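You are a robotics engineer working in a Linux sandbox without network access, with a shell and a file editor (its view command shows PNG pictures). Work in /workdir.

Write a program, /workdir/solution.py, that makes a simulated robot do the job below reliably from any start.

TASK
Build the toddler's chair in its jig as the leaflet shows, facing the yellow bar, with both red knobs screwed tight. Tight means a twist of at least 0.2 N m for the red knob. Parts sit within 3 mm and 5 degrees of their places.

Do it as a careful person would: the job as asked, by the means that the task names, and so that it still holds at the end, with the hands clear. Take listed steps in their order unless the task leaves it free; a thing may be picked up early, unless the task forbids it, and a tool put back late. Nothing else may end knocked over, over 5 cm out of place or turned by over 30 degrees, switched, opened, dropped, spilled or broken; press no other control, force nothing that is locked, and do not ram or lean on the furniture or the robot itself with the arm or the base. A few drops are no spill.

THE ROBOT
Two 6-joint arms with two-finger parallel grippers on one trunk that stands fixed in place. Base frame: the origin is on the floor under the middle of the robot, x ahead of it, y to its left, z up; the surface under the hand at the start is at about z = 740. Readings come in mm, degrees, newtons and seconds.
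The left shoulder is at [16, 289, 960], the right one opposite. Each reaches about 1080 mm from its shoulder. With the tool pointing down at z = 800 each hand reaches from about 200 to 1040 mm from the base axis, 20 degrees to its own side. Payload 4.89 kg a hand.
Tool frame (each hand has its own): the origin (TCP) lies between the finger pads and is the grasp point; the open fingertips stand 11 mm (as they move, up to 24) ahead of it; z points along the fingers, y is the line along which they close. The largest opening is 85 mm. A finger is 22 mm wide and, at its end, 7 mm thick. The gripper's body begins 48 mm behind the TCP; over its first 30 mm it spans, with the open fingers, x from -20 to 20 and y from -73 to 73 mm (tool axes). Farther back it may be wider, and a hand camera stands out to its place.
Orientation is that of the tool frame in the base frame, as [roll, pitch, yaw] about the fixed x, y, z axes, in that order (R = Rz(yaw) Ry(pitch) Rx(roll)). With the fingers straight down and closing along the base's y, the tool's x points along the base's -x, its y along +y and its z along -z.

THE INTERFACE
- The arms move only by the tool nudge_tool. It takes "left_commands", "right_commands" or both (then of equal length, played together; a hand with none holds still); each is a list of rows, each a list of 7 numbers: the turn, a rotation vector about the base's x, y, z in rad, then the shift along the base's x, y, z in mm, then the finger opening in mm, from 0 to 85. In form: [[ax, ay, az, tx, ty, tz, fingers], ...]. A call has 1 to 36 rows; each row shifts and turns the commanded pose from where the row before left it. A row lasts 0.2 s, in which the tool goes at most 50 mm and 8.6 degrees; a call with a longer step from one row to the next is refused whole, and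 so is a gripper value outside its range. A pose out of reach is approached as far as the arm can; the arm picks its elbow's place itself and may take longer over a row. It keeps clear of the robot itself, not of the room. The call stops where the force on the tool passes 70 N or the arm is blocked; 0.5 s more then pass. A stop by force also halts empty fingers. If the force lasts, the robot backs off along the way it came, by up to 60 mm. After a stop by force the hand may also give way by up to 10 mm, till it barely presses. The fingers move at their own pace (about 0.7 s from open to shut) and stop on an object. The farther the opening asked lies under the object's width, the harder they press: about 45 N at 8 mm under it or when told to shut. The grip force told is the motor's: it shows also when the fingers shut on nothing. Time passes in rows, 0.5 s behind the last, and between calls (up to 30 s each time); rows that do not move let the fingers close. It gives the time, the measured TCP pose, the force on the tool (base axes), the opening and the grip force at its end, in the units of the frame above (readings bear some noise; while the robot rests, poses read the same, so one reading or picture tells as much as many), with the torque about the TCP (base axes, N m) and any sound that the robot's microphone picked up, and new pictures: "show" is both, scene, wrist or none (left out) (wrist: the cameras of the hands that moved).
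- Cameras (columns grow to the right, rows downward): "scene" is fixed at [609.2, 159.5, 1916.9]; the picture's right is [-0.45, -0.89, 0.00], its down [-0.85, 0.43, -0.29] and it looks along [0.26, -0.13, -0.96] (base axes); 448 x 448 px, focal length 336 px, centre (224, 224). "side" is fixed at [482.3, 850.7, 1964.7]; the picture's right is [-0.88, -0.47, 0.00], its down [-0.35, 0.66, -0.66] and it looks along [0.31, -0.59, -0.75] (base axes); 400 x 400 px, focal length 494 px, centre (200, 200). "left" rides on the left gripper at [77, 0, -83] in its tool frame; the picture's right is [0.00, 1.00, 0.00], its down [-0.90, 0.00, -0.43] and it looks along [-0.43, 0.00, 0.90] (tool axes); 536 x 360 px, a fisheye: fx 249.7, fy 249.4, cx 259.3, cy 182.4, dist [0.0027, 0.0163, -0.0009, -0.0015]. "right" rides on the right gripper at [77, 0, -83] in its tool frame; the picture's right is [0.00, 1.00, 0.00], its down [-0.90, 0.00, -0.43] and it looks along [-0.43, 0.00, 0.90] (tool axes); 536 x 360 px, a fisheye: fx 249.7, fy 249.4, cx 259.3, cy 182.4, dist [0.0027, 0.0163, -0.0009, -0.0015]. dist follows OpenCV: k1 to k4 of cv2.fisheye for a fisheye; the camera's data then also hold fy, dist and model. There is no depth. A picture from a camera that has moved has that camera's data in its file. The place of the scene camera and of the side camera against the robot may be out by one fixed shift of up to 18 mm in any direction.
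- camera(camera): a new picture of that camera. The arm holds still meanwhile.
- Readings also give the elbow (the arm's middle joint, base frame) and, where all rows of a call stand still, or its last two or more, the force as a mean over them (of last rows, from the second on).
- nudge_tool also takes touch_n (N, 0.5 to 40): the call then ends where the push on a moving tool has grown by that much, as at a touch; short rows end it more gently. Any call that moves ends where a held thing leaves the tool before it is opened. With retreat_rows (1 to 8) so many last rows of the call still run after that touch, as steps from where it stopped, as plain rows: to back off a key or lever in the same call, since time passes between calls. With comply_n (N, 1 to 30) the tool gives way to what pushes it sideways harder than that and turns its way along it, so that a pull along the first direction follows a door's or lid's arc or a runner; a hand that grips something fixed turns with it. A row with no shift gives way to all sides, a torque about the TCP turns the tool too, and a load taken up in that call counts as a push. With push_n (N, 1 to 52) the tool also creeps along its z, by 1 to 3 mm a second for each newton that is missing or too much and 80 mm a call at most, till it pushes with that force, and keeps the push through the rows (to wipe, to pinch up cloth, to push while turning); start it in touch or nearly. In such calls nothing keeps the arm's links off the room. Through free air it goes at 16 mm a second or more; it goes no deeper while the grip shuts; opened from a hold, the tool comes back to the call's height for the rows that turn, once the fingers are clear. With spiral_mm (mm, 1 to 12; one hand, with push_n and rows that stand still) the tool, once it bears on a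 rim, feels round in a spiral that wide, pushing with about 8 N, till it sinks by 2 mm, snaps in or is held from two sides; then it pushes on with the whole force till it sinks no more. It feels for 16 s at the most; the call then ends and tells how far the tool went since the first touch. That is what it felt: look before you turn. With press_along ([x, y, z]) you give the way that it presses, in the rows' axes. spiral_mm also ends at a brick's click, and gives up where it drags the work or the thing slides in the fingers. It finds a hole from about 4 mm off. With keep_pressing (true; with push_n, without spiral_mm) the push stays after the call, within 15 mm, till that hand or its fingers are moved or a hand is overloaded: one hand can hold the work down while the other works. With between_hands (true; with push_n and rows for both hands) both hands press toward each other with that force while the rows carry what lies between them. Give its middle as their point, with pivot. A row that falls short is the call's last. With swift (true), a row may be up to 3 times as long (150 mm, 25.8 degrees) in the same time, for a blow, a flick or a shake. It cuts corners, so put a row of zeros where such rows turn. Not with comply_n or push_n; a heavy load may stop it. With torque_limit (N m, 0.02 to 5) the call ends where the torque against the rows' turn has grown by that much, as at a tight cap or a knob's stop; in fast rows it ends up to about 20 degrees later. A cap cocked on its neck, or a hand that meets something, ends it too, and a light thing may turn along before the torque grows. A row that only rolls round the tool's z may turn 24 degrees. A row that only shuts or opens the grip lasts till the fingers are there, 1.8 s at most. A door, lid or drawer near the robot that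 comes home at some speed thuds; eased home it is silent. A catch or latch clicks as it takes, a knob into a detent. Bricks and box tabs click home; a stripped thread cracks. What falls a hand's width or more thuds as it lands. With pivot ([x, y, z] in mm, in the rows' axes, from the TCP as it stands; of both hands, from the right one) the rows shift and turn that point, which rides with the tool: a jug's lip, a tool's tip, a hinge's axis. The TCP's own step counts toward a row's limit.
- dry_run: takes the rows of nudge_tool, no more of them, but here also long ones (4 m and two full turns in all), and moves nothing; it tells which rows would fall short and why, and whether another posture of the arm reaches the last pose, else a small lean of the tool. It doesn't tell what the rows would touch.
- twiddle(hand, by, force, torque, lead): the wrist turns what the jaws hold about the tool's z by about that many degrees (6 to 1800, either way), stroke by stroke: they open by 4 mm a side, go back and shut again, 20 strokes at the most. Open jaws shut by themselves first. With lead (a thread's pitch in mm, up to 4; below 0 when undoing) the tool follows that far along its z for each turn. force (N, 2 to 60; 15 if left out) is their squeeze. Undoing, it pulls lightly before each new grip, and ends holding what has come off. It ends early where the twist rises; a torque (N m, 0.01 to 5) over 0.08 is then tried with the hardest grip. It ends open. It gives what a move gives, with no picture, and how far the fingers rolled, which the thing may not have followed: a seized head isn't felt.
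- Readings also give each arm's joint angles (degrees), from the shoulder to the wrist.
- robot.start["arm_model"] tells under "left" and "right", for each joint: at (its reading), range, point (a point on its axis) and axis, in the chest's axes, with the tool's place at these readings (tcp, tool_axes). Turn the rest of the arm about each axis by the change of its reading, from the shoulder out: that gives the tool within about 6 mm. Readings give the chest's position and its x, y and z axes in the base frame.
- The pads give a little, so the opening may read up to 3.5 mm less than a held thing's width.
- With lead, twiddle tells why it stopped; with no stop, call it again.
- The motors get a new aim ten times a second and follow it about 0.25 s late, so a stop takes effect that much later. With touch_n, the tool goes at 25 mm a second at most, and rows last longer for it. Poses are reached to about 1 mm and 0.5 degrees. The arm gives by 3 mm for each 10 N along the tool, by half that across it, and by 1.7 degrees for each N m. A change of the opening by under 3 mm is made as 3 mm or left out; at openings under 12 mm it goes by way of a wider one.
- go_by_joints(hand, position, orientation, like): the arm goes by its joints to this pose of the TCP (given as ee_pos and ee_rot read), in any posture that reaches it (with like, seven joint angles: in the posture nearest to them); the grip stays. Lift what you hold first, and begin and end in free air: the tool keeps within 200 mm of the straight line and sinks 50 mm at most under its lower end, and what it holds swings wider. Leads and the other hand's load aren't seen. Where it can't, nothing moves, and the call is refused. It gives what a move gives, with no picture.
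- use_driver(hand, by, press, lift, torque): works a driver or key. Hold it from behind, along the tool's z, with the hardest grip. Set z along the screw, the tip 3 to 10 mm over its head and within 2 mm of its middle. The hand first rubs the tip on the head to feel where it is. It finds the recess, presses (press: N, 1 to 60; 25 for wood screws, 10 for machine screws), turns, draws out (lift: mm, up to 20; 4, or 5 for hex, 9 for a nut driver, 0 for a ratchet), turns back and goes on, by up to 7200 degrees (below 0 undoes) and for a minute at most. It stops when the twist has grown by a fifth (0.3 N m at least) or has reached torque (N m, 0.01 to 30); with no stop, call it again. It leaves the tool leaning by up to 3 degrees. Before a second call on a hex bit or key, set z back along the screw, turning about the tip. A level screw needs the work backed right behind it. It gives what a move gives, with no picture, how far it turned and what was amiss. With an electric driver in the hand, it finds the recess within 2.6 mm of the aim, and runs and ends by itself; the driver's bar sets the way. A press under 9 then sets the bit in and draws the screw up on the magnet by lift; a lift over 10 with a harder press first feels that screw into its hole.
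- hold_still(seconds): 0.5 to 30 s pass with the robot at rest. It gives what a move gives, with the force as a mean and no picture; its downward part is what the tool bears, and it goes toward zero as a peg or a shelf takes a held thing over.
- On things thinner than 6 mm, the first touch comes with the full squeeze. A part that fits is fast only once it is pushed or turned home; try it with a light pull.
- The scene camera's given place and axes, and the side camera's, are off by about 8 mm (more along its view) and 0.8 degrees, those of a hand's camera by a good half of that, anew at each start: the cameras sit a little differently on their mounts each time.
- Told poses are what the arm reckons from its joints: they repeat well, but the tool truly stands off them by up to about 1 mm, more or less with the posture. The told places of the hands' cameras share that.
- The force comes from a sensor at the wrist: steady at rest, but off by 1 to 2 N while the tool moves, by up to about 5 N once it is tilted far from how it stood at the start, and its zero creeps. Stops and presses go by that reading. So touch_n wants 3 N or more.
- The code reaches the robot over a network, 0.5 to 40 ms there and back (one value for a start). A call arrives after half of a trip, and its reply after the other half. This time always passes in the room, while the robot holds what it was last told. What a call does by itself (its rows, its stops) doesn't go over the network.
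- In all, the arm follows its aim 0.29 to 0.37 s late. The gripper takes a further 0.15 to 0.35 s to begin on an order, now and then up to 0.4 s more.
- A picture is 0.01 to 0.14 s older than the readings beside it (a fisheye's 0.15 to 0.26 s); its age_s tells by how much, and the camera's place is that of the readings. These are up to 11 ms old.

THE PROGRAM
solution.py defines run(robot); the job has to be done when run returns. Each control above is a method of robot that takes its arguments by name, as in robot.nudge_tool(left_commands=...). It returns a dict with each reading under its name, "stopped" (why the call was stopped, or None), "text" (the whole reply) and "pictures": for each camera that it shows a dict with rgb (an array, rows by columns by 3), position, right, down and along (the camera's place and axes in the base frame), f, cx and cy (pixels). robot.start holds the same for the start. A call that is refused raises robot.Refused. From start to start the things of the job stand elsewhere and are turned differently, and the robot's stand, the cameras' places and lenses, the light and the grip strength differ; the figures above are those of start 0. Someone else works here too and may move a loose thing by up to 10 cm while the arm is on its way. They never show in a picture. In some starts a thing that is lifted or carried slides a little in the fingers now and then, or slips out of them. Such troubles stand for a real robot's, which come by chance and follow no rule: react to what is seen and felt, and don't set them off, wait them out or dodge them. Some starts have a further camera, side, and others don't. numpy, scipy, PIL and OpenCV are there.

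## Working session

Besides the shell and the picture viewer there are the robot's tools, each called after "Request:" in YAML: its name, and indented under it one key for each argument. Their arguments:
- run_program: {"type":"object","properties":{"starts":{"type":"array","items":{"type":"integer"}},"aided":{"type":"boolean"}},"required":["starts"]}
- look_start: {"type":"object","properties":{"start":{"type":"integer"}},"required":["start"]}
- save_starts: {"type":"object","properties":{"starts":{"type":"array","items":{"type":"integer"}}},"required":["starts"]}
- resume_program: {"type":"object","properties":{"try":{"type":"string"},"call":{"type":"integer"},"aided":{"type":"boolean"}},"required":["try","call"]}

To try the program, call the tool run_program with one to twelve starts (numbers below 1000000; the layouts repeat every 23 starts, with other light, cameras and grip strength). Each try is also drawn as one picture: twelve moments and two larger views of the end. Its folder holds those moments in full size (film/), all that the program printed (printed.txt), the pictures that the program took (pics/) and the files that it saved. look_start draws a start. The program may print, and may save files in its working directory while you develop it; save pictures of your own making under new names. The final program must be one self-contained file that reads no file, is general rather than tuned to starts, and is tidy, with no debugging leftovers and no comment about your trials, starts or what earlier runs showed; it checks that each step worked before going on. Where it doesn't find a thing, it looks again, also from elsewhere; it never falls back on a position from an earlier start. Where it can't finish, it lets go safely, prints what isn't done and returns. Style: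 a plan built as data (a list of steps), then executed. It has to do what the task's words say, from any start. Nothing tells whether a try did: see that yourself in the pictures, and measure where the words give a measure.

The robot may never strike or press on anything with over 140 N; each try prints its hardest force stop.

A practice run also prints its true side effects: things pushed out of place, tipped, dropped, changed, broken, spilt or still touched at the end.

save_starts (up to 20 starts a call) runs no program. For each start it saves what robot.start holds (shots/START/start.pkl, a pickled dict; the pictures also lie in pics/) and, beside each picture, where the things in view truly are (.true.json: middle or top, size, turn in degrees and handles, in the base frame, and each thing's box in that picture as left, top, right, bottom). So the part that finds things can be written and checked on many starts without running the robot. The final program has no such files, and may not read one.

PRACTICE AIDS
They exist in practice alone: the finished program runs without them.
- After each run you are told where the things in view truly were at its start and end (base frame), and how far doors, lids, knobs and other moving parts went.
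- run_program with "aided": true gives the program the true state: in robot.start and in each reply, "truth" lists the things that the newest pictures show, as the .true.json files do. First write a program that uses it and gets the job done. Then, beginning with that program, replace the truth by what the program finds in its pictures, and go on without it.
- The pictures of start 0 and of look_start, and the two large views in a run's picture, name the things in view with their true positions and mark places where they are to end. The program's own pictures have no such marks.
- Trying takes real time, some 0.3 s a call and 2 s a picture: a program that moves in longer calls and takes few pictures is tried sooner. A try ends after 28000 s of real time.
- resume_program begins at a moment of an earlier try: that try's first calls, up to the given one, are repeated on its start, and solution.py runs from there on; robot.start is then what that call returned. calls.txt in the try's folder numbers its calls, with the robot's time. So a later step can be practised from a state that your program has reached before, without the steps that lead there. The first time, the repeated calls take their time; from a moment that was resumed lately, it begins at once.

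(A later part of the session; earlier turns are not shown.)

```bash
cd /workdir && ls runs/010_start0 runs/015_start0 runs/016_start0; grep -n -i -A22 "scoop\|seat" runs/010_start0/log.txt | head -60; cat runs/015_start0/log.txt | cut -c1-200 | head -30; cut -c1-200 runs/016_start0/log.txt | tail -40
```

```text
runs/010_start0:
a2.pkl
a3.pkl
a4.pkl
a5.pkl
calls.txt
film
film.png
log.txt
pics
printed.txt
s0.pkl
s1.pkl
s2.pkl
s3.pkl
s4.pkl
s5.pkl
s6.pkl
solution.py

runs/015_start0:
calls.txt
film
film.png
log.txt
pics
printed.txt
solution.py

runs/016_start0:
calls.txt
film
film.png
log.txt
pics
printed.txt
solution.py
25:   TRUE bored chair seat [796.0, 290.0, 789.0] -90.0 13 [756.0, 822.0]
26-254s l grip0 [691.1, 290.1, 826.9] [105.0, 0.2, 90.0] F [-0.7, 0.8, 1.7] T [-0.02, 0.76, -0.05] g 15.9 44.7  
27:   TRUE bored chair seat [800.0, 290.0, 796.0] -90.0 16 [758.0, 834.0]
28-257s l level [690.6, 289.8, 848.0] [90.2, 0.5, 90.0] F [-0.8, 1.1, -3.3] T [0.03, 0.89, -0.1] g 15.9 44.6  
29-259s l by[0, 0, 0] [690.7, 289.8, 848.0] [90.3, 0.4, 90.0] F [-0.6, 1.4, -3.5] T [0.03, 0.87, -0.14] g 15.9 44.8  
30:   TRUE bored chair seat [804.0, 290.0, 846.0] -90.0 1 [835.0, 857.0]
31-262s l by[0, 0, 90] [690.7, 290.4, 936.4] [89.6, 0.2, 90.0] F [-0.7, 0.8, -3.2] T [0.03, 0.89, -0.05] g 15.9 44.8  
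32-274s l by[0, 0, 0] [690.7, 290.4, 936.5] [89.6, 0.2, 90.0] F [-0.4, 0.9, -3.1] T [0.03, 0.9, -0.05] g 15.9 44.3  
33:   TRUE bored chair seat [804.0, 290.0, 936.0] -90.0 1 [926.0, 945.0]
471s r go[ 700. -300. 1000.] [700.3, -298.6, 1000.1] [-180.0, 45.0, 179.7] F [-1.0, -0.6, 0.8] T [0.1, -0.03, 0.05] g 45.6 0.0  
473s r go[ 777. -432.  818.] [777.7, -431.8, 817.4] [179.9, 45.0, 179.7] F [-1.6, -0.5, 0.6] T [0.09, -0.1, 0.05] g 45.6 0.1  
474s r go[ 777. -432.  788.] [776.7, -432.1, 787.7] [179.9, 45.0, 179.7] F [-1.1, -0.7, 1.0] T [0.11, -0.02, 0.07] g 45.6 0.0  
476s r grip10 [776.7, -432.2, 787.6] [179.9, 45.0, 179.6] F [-0.7, -0.8, 1.2] T [0.12, 0.03, 0.08] g 26.8 44.9  
478s r by[ 0  0 40] [777.1, -432.2, 827.6] [179.9, 45.0, 179.6] F [-1.2, -0.4, 0.5] T [0.09, -0.08, 0.02] g 26.8 45.4  
481s r go[ 780. -300. 1140.] [779.4, -299.7, 1140.8] [-179.7, 44.8, -149.9] F [-1.0, 0.7, 0.4] T [-0.06, -0.08, -0.13] g 26.8 45.1  
483s r go[ 899.2 -102.8 1136. ] [900.1, -102.9, 1134.8] [179.7, 45.1, -105.1] F [-0.3, 2.6, 0.0] T [-0.27, -0.06, -0.09] g 26.8 44.6  
484s r go[ 899.2 -102.8 1123. ] [898.5, -102.8, 1123.6] [179.7, 45.1, -105.1] F [-0.4, 2.5, 0.5] T [-0.3, -0.05, -0.08] g 26.8 44.6  
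486s r by[  0   0 -13] [898.5, -103.0, 1111.6] [179.9, 45.1, -105.0] F [0.5, 2.3, 3.5] T [-0.35, -0.04, -0.05] g 26.8 44.4  
   TRUE red knob [828.0, -443.0, 774.0] -89.0 0 [762.0, 787.0]
   TRUE red knob [900.0, -96.0, 1098.0] -15.0 0 [1086.0, 1111.0]
488s r swing-22 [895.7, -102.1, 1111.7] [179.9, 45.2, -126.9] F [0.4, 1.0, 2.9] T [-0.25, -0.24, -0.11] g 26.8 44.4  
489s r swing-22 [893.8, -100.2, 1111.7] [179.9, 45.4, -148.6] F [-0.6, 0.6, 3.4] T [-0.09, -0.07, -0.09] g 26.8 44.7  
491s r swing-22 [893.3, -97.5, 1111.5] [179.8, 45.3, -170.7] F [-0.8, -0.6, 4.1] T [0.05, -0.09, 0.04] g 26.8 45.0  
492s r swing-22 [892.8, -94.6, 1111.5] [179.6, 45.4, 167.1] F [-1.1, -1.5, 3.9] T [0.13, -0.18, 0.16] g 26.8 44.6  
494s r swing-22 [893.9, -92.0, 1111.5] [179.5, 45.3, 144.9] F [-1.1, -1.6, 3.8] T [0.18, -0.1, 0.21] g 26.8 44.5  
   TRUE red knob [900.0, -96.0, 1098.0] -124.0 0 [1086.0, 1111.0]
496s r grip38 [893.7, -92.4, 1110.5] [179.5, 45.3, 144.9] F [-1.6, -1.6, 1.0] T [0.26, -0.08, 0.21] g 37.6 0.0  
497s r swing22 [893.6, -94.3, 1110.9] [180.0, 45.3, 167.0] F [-1.4, -1.6, 0.9] T [0.22, -0.07, 0.17] g 37.6 0.0  
499s r swing22 [892.9, -97.3, 1110.6] [179.7, 45.3, -171.1] F [-1.3, 0.1, 0.7] T [0.02, -0.08, -0.05] g 37.6 0.1  
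501s r swing22 [894.1, -99.7, 1110.8] [179.7, 44.9, -149.1] F [-0.8, 0.8, 0.8] T [-0.09, -0.03, -0.12] g 37.6 0.1  
502s r swing22 [895.7, -101.6, 1110.5] [179.8, 45.0, -127.0] F [-0.6, 1.5, 0.4] T [-0.17, -0.06, -0.15] g 37.6 0.1  
504s r swing22 [898.5, -102.9, 1109.8] [179.8, 44.9, -104.9] F [-0.6, 2.5, 0.5] T [-0.29, -0.07, -0.11] g 37.6 0.0  
506s r grip10 [898.3, -103.0, 1111.0] [179.8, 44.9, -104.9] F [-0.3, 2.5, 0.9] T [-0.29, -0.05, -0.1] g 26.0 44.8  
507s r swing-22 [896.0, -102.1, 1111.2] [179.6, 45.0, -127.0] F [0.2, 1.3, 0.1] T [-0.17, 0.0, -0.07] g 26.0 44.9  
509s r swing-22 [893.8, -99.9, 1111.1] [179.6, 45.1, -149.0] F [-0.9, 0.6, 0.3] T [-0.08, -0.05, -0.1] g 26.0 44.7  
510s r swing-22 [892.8, -97.3, 1110.9] [179.6, 45.1, -170.9] F [-0.8, -0.3, 1.7] T [0.03, 0.02, 0.0] g 26.0 44.7  
512s r swing-22 [893.1, -94.3, 1111.1] [179.6, 45.1, 166.9] F [-1.1, -1.2, 1.0] T [0.25, -0.03, 0.15] g 26.0 45.0  
514s r swing-22 [893.7, -91.9, 1110.9] [179.5, 45.2, 144.9] F [-0.7, -0.9, 0.6] T [0.38, -0.06, 0.17] g 26.0 44.9  
   TRUE red knob [900.0, -96.0, 1098.0] 126.0 0 [1085.0, 1110.0]
736s r swing-11 [893.9, -96.6, 1115.7] [179.0, 45.9, 155.8] F [-1.7, -0.9, 3.2] T [0.29, -0.07, 0.22] g 9.2 0.3  
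737s r swing-11 [894.8, -95.6, 1115.5] [178.8, 45.8, 144.8] F [-2.5, -0.9, 1.0] T [0.23, -0.13, 0.21] g 9.2 0.0  
   TRUE red knob [928.0, -96.0, 1091.0] -54.0 6 [1077.0, 1106.0]
743s r swing110 [899.7, -106.5, 1115.1] [178.9, 45.7, -105.1] F [-0.5, 2.6, 0.6] T [-0.25, -0.04, -0.06] g 26.8 44.7  
744s r swing-11 [897.4, -106.0, 1115.6] [178.8, 45.7, -115.9] F [-1.5, 0.5, 0.7] T [-0.16, 0.14, 0.28] g 26.8 45.2  
746s r swing-11 [896.7, -106.2, 1116.0] [179.4, 45.7, -126.4] F [-1.2, -0.5, 2.8] T [-0.11, -0.1, 0.11] g 26.0 45.1  
747s r swing-11 [895.4, -104.9, 1115.9] [179.6, 45.7, -137.2] F [-1.4, -0.9, 3.0] T [-0.14, -0.11, 0.08] g 25.6 45.1  
748s r swing-11 [894.7, -103.7, 1116.7] [179.6, 45.7, -148.5] F [-1.6, -1.5, 3.4] T [-0.05, -0.09, 0.04] g 23.6 44.7  
749s r swing-11 [894.8, -102.5, 1115.4] [178.9, 45.7, -160.3] F [-2.1, -0.6, 1.8] T [0.0, -0.17, -0.1] g 10.4 0.2 stopped in row 4 (right hand): the held thing left the tool; the comma 
751s r swing-11 [893.8, -100.9, 1115.8] [178.9, 45.7, -171.0] F [-2.2, -0.6, 1.2] T [0.08, -0.06, 0.03] g 10.4 0.0  
752s r swing-11 [893.5, -100.1, 1116.1] [178.7, 45.7, 177.5] F [-1.8, -0.9, 1.6] T [0.15, -0.08, 0.09] g 10.4 0.1  
754s r swing-11 [893.7, -97.7, 1115.9] [179.2, 45.9, 167.0] F [-2.4, -1.3, 1.5] T [0.18, -0.11, 0.15] g 10.4 0.1  
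755s r swing-11 [893.9, -97.0, 1116.1] [178.8, 45.9, 155.7] F [-1.7, -0.3, 2.7] T [0.2, -0.15, 0.15] g 10.4 0.2  
757s r swing-11 [894.8, -95.8, 1115.8] [178.6, 45.9, 144.8] F [-2.0, -1.2, 0.9] T [0.25, -0.07, 0.2] g 10.4 0.0  
   TRUE red knob [928.0, -96.0, 1091.0] -55.0 6 [1077.0, 1106.0]
762s r swing110 [899.6, -106.3, 1115.3] [179.2, 45.7, -105.1] F [-0.3, 2.4, 0.7] T [-0.27, -0.04, -0.07] g 26.8 45.1  
764s r swing-11 [897.5, -106.6, 1115.5] [178.8, 45.6, -115.8] F [-1.6, 0.3, 1.1] T [-0.13, 0.06, 0.22] g 26.8 45.2  
765s r swing-11 [896.5, -105.4, 1116.0] [179.3, 45.6, -126.4] F [-1.4, 0.2, 1.2] T [-0.18, -0.08, 0.04] g 26.0 45.3  
766s r swing-11 [896.0, -105.4, 1116.1] [179.4, 45.5, -137.8] F [-1.4, -0.4, 0.4] T [-0.15, -0.12, 0.08] g 25.6 45.0  
768s r swing-11 [895.1, -104.2, 1116.8] [179.3, 45.8, -148.7] F [-1.6, -1.6, 2.5] T [-0.12, -0.21, 0.02] g 23.6 44.6  
769s r swing-11 [894.4, -103.4, 1115.7] [178.9, 45.9, -160.3] F [-1.9, -1.0, 2.7] T [0.02, -0.1, -0.06] g 10.4 0.0 stopped in row 4 (right hand): the held thing left the tool; the comma 
770s r swing-11 [893.7, -101.9, 1116.1] [178.7, 45.9, -171.5] F [-2.0, -0.5, 1.1] T [0.08, -0.1, 0.01] g 10.4 0.1  
772s r swing-11 [893.0, -100.9, 1116.7] [178.8, 46.3, 177.8] F [-2.0, -1.0, 1.9] T [0.16, -0.11, 0.1] g 10.4 0.0  
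773s r swing-11 [893.3, -98.9, 1116.3] [178.9, 46.3, 166.5] F [-1.8, -0.7, 3.6] T [0.21, -0.06, 0.14] g 10.4 0.2  
775s r swing-11 [893.9, -97.7, 1116.4] [178.6, 45.8, 155.7] F [-2.3, -0.9, 1.3] T [0.24, -0.09, 0.2] g 10.4 0.2  
776s r swing-11 [894.3, -96.9, 1115.9] [179.0, 45.8, 144.9] F [-2.2, -1.6, 1.4] T [0.27, -0.09, 0.21] g 10.4 0.1  
   TRUE red knob [927.0, -95.0, 1091.0] -55.0 6 [1077.0, 1106.0]
781s r swing110 [899.5, -107.5, 1115.9] [178.9, 46.0, -105.1] F [-0.1, 2.4, 1.0] T [-0.22, -0.07, -0.06] g 26.4 44.8  
783s r swing-11 [897.6, -107.5, 1116.5] [179.0, 46.0, -115.9] F [-0.9, 0.9, 1.2] T [-0.26, -0.08, 0.07] g 26.4 44.7  
784s r swing-11 [896.1, -107.4, 1116.9] [179.3, 46.1, -126.3] F [-1.2, -0.1, 2.9] T [-0.16, -0.17, 0.07] g 25.2 44.3  
786s r swing-11 [895.3, -107.1, 1117.4] [179.3, 46.3, -138.1] F [-1.1, 0.2, 2.0] T [-0.12, -0.05, -0.13] g 10.4 0.1 stopped in row 4 (right hand): the held thing left the tool; the comma 
787s r swing-11 [895.0, -105.9, 1117.5] [179.2, 46.4, -148.9] F [-1.8, -0.5, 2.8] T [-0.06, -0.14, -0.13] g 10.4 0.3  
789s r swing-11 [894.1, -104.3, 1117.9] [179.0, 46.4, -160.3] F [-1.9, -0.2, 1.5] T [0.01, -0.05, -0.04] g 10.4 0.0  
790s r swing-11 [893.4, -102.8, 1117.5] [178.8, 46.3, -171.1] F [-1.5, -0.4, 1.1] T [0.07, -0.01, 0.01] g 10.4 0.0  
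792s r swing-11 [893.7, -102.0, 1117.6] [179.2, 46.1, 177.8] F [-1.9, -0.6, 1.6] T [0.13, -0.06, 0.07] g 10.4 0.5  
793s r swing-11 [893.1, -100.2, 1117.9] [179.1, 46.4, 166.8] F [-2.1, -0.8, 3.1] T [0.21, -0.13, 0.14] g 10.4 0.4  
795s r swing-11 [893.9, -98.6, 1117.8] [178.9, 46.4, 155.9] F [-2.3, -1.3, 1.4] T [0.23, -0.06, 0.18] g 10.0 0.1  
796s r swing-11 [894.4, -97.8, 1117.1] [179.3, 46.3, 145.1] F [-1.9, -1.8, 1.2] T [0.26, -0.06, 0.21] g 10.0 0.1  
   TRUE red knob [926.0, -95.0, 1091.0] -55.0 6 [1077.0, 1106.0]
801s r swing110 [899.5, -108.5, 1117.0] [179.1, 46.4, -105.0] F [-0.8, 2.6, 1.4] T [-0.32, -0.05, -0.09] g 26.0 44.8  
```

```bash
cd /workdir && tail -12 runs/010_start0/log.txt | cut -c1-220; cat runs/011_start0/log.txt | cut -c1-220 | tail -22; cat tr.py; head -5 runs/011_start0/calls.txt
```

```text
247s l go[655.  290.  779.5] [655.5, 290.2, 780.0] [116.1, 0.6, 90.1] F [-0.7, 0.8, 1.8] T [-0.03, 0.17, -0.04] g 40.0 0.1  
249s l go[690.  290.  779.5] [689.9, 290.2, 779.6] [116.1, 0.6, 90.1] F [-0.9, 0.6, 1.8] T [-0.04, 0.15, -0.04] g 40.0 0.0  
252s l lift [690.9, 289.9, 826.6] [104.0, 0.2, 90.0] F [-0.5, 0.3, -0.8] T [0.02, 0.22, -0.01] g 40.0 1.3  
   TRUE bored chair seat [796.0, 290.0, 789.0] -90.0 13 [756.0, 822.0]
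254s l grip0 [691.1, 290.1, 826.9] [105.0, 0.2, 90.0] F [-0.7, 0.8, 1.7] T [-0.02, 0.76, -0.05] g 15.9 44.7  
   TRUE bored chair seat [800.0, 290.0, 796.0] -90.0 16 [758.0, 834.0]
257s l level [690.6, 289.8, 848.0] [90.2, 0.5, 90.0] F [-0.8, 1.1, -3.3] T [0.03, 0.89, -0.1] g 15.9 44.6  
259s l by[0, 0, 0] [690.7, 289.8, 848.0] [90.3, 0.4, 90.0] F [-0.6, 1.4, -3.5] T [0.03, 0.87, -0.14] g 15.9 44.8  
   TRUE bored chair seat [804.0, 290.0, 846.0] -90.0 1 [835.0, 857.0]
262s l by[0, 0, 90] [690.7, 290.4, 936.4] [89.6, 0.2, 90.0] F [-0.7, 0.8, -3.2] T [0.03, 0.89, -0.05] g 15.9 44.8  
274s l by[0, 0, 0] [690.7, 290.4, 936.5] [89.6, 0.2, 90.0] F [-0.4, 0.9, -3.1] T [0.03, 0.9, -0.05] g 15.9 44.3  
   TRUE bored chair seat [804.0, 290.0, 936.0] -90.0 1 [926.0, 945.0]
304s r go[ 909. -168.  851.] [850.5, -170.2, 881.4] [179.1, 59.8, 179.5] F [-1.4, -2.5, 1.7] T [0.13, 0.07, 0.13] g 44.4 0.0 stopped in row 2 (right hand): the force on the tool changed by as muc {'hardest press of base,
306s r grip8 [849.4, -168.4, 881.3] [179.9, 59.9, 179.8] F [-2.0, -1.1, 4.5] T [0.26, 0.2, 0.11] g 8.4 0.1  {'hardest press of base, trunk or arm so far': '36 N'}
   TRUE square back post [916.0, -168.0, 852.0] -90.0 0 [747.0, 958.0]
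   TRUE square back post [916.0, -234.0, 852.0] -90.0 0 [747.0, 958.0]
308s r by[0, 0, 40] [849.5, -167.9, 919.4] [-179.4, 60.0, -179.8] F [-1.5, 0.2, 1.0] T [0.05, -0.01, -0.04] g 8.4 0.1  {'hardest press of base, trunk or arm so far': '36 N'}
310s r by[0, 0, 140] [849.7, -168.8, 1059.5] [-179.4, 60.0, -179.8] F [-1.2, -0.3, 0.7] T [0.07, -0.01, 0.01] g 8.4 0.1  {'hardest press of base, trunk or arm so far': '36 N'}
   TRUE square back post [916.0, -168.0, 852.0] -90.0 0 [747.0, 958.0]
   TRUE square back post [916.0, -234.0, 852.0] -90.0 0 [747.0, 958.0]
311s r go[ 894.  -96. 1030.] [894.3, -95.1, 1030.1] [-179.3, 60.0, -179.7] F [-1.9, 0.1, 1.3] T [0.06, 0.0, -0.01] g 8.4 0.0  {'hardest press of base, trunk or arm so far': '36 N'}
312s r go[ 894.  -96. 1006.] [894.1, -96.1, 1006.2] [-179.4, 60.1, -179.8] F [-1.1, 0.3, 1.2] T [0.04, 0.05, -0.03] g 8.4 0.1  {'hardest press of base, trunk or arm so far': '36 N'}
   TRUE square back post [916.0, -168.0, 852.0] -90.0 0 [747.0, 958.0]
   TRUE square back post [916.0, -234.0, 852.0] -90.0 0 [747.0, 958.0]
316s r by[0, 0, -26] [893.6, -95.9, 980.5] [-179.4, 60.1, -179.8] F [-1.2, -0.2, 1.4] T [0.08, 0.08, 0.04] g 8.4 0.1  {'hardest press of base, trunk or arm so far': '36 N'}
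   TRUE square back post [916.0, -168.0, 852.0] -90.0 0 [747.0, 958.0]
   TRUE square back post [916.0, -234.0, 852.0] -90.0 0 [747.0, 958.0]
317s r by[0, 0, 0] [893.6, -95.9, 980.6] [-179.4, 60.1, -179.8] F [-0.9, -0.2, 1.4] T [0.08, 0.1, 0.03] g 8.4 0.0  {'hardest press of base, trunk or arm so far': '36 N'}
318s r grip40 [893.6, -95.9, 980.6] [-179.4, 60.1, -179.8] F [-1.3, 0.0, 1.0] T [0.07, 0.03, 0.01] g 40.4 0.0  {'hardest press of base, trunk or arm so far': '36 N'}
   TRUE square back post [916.0, -168.0, 852.0] -90.0 0 [747.0, 958.0]
   TRUE square back post [916.0, -234.0, 852.0] -90.0 0 [747.0, 958.0]
320s r by[-52, 0, 30] [841.8, -96.2, 1009.7] [-179.4, 60.1, -179.8] F [-0.8, -0.2, 1.5] T [0.09, 0.11, 0.01] g 40.4 0.0  {'hardest press of base, trunk or arm so far': '36 N'}
   TRUE square back post [916.0, -168.0, 852.0] -90.0 0 [747.0, 958.0]
   TRUE square back post [916.0, -234.0, 852.0] -90.0 0 [747.0, 958.0]
import json,pickle
def truth(s):
    d={}
    for c in ['scene','side','left','right']:
        try: t=json.load(open(f'shots/{s}/pics/000_{c}.true.json'))['things']
        except: continue
        for x in t: d[(x['name'],tuple(x['centre']))]=x
    return [d[k] for k in sorted(d)]
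1 1.9 s nudge_tool
2 2.7 s nudge_tool
3 3.6 s nudge_tool
4 4.4 s nudge_tool
5 5.2 s nudge_tool
```

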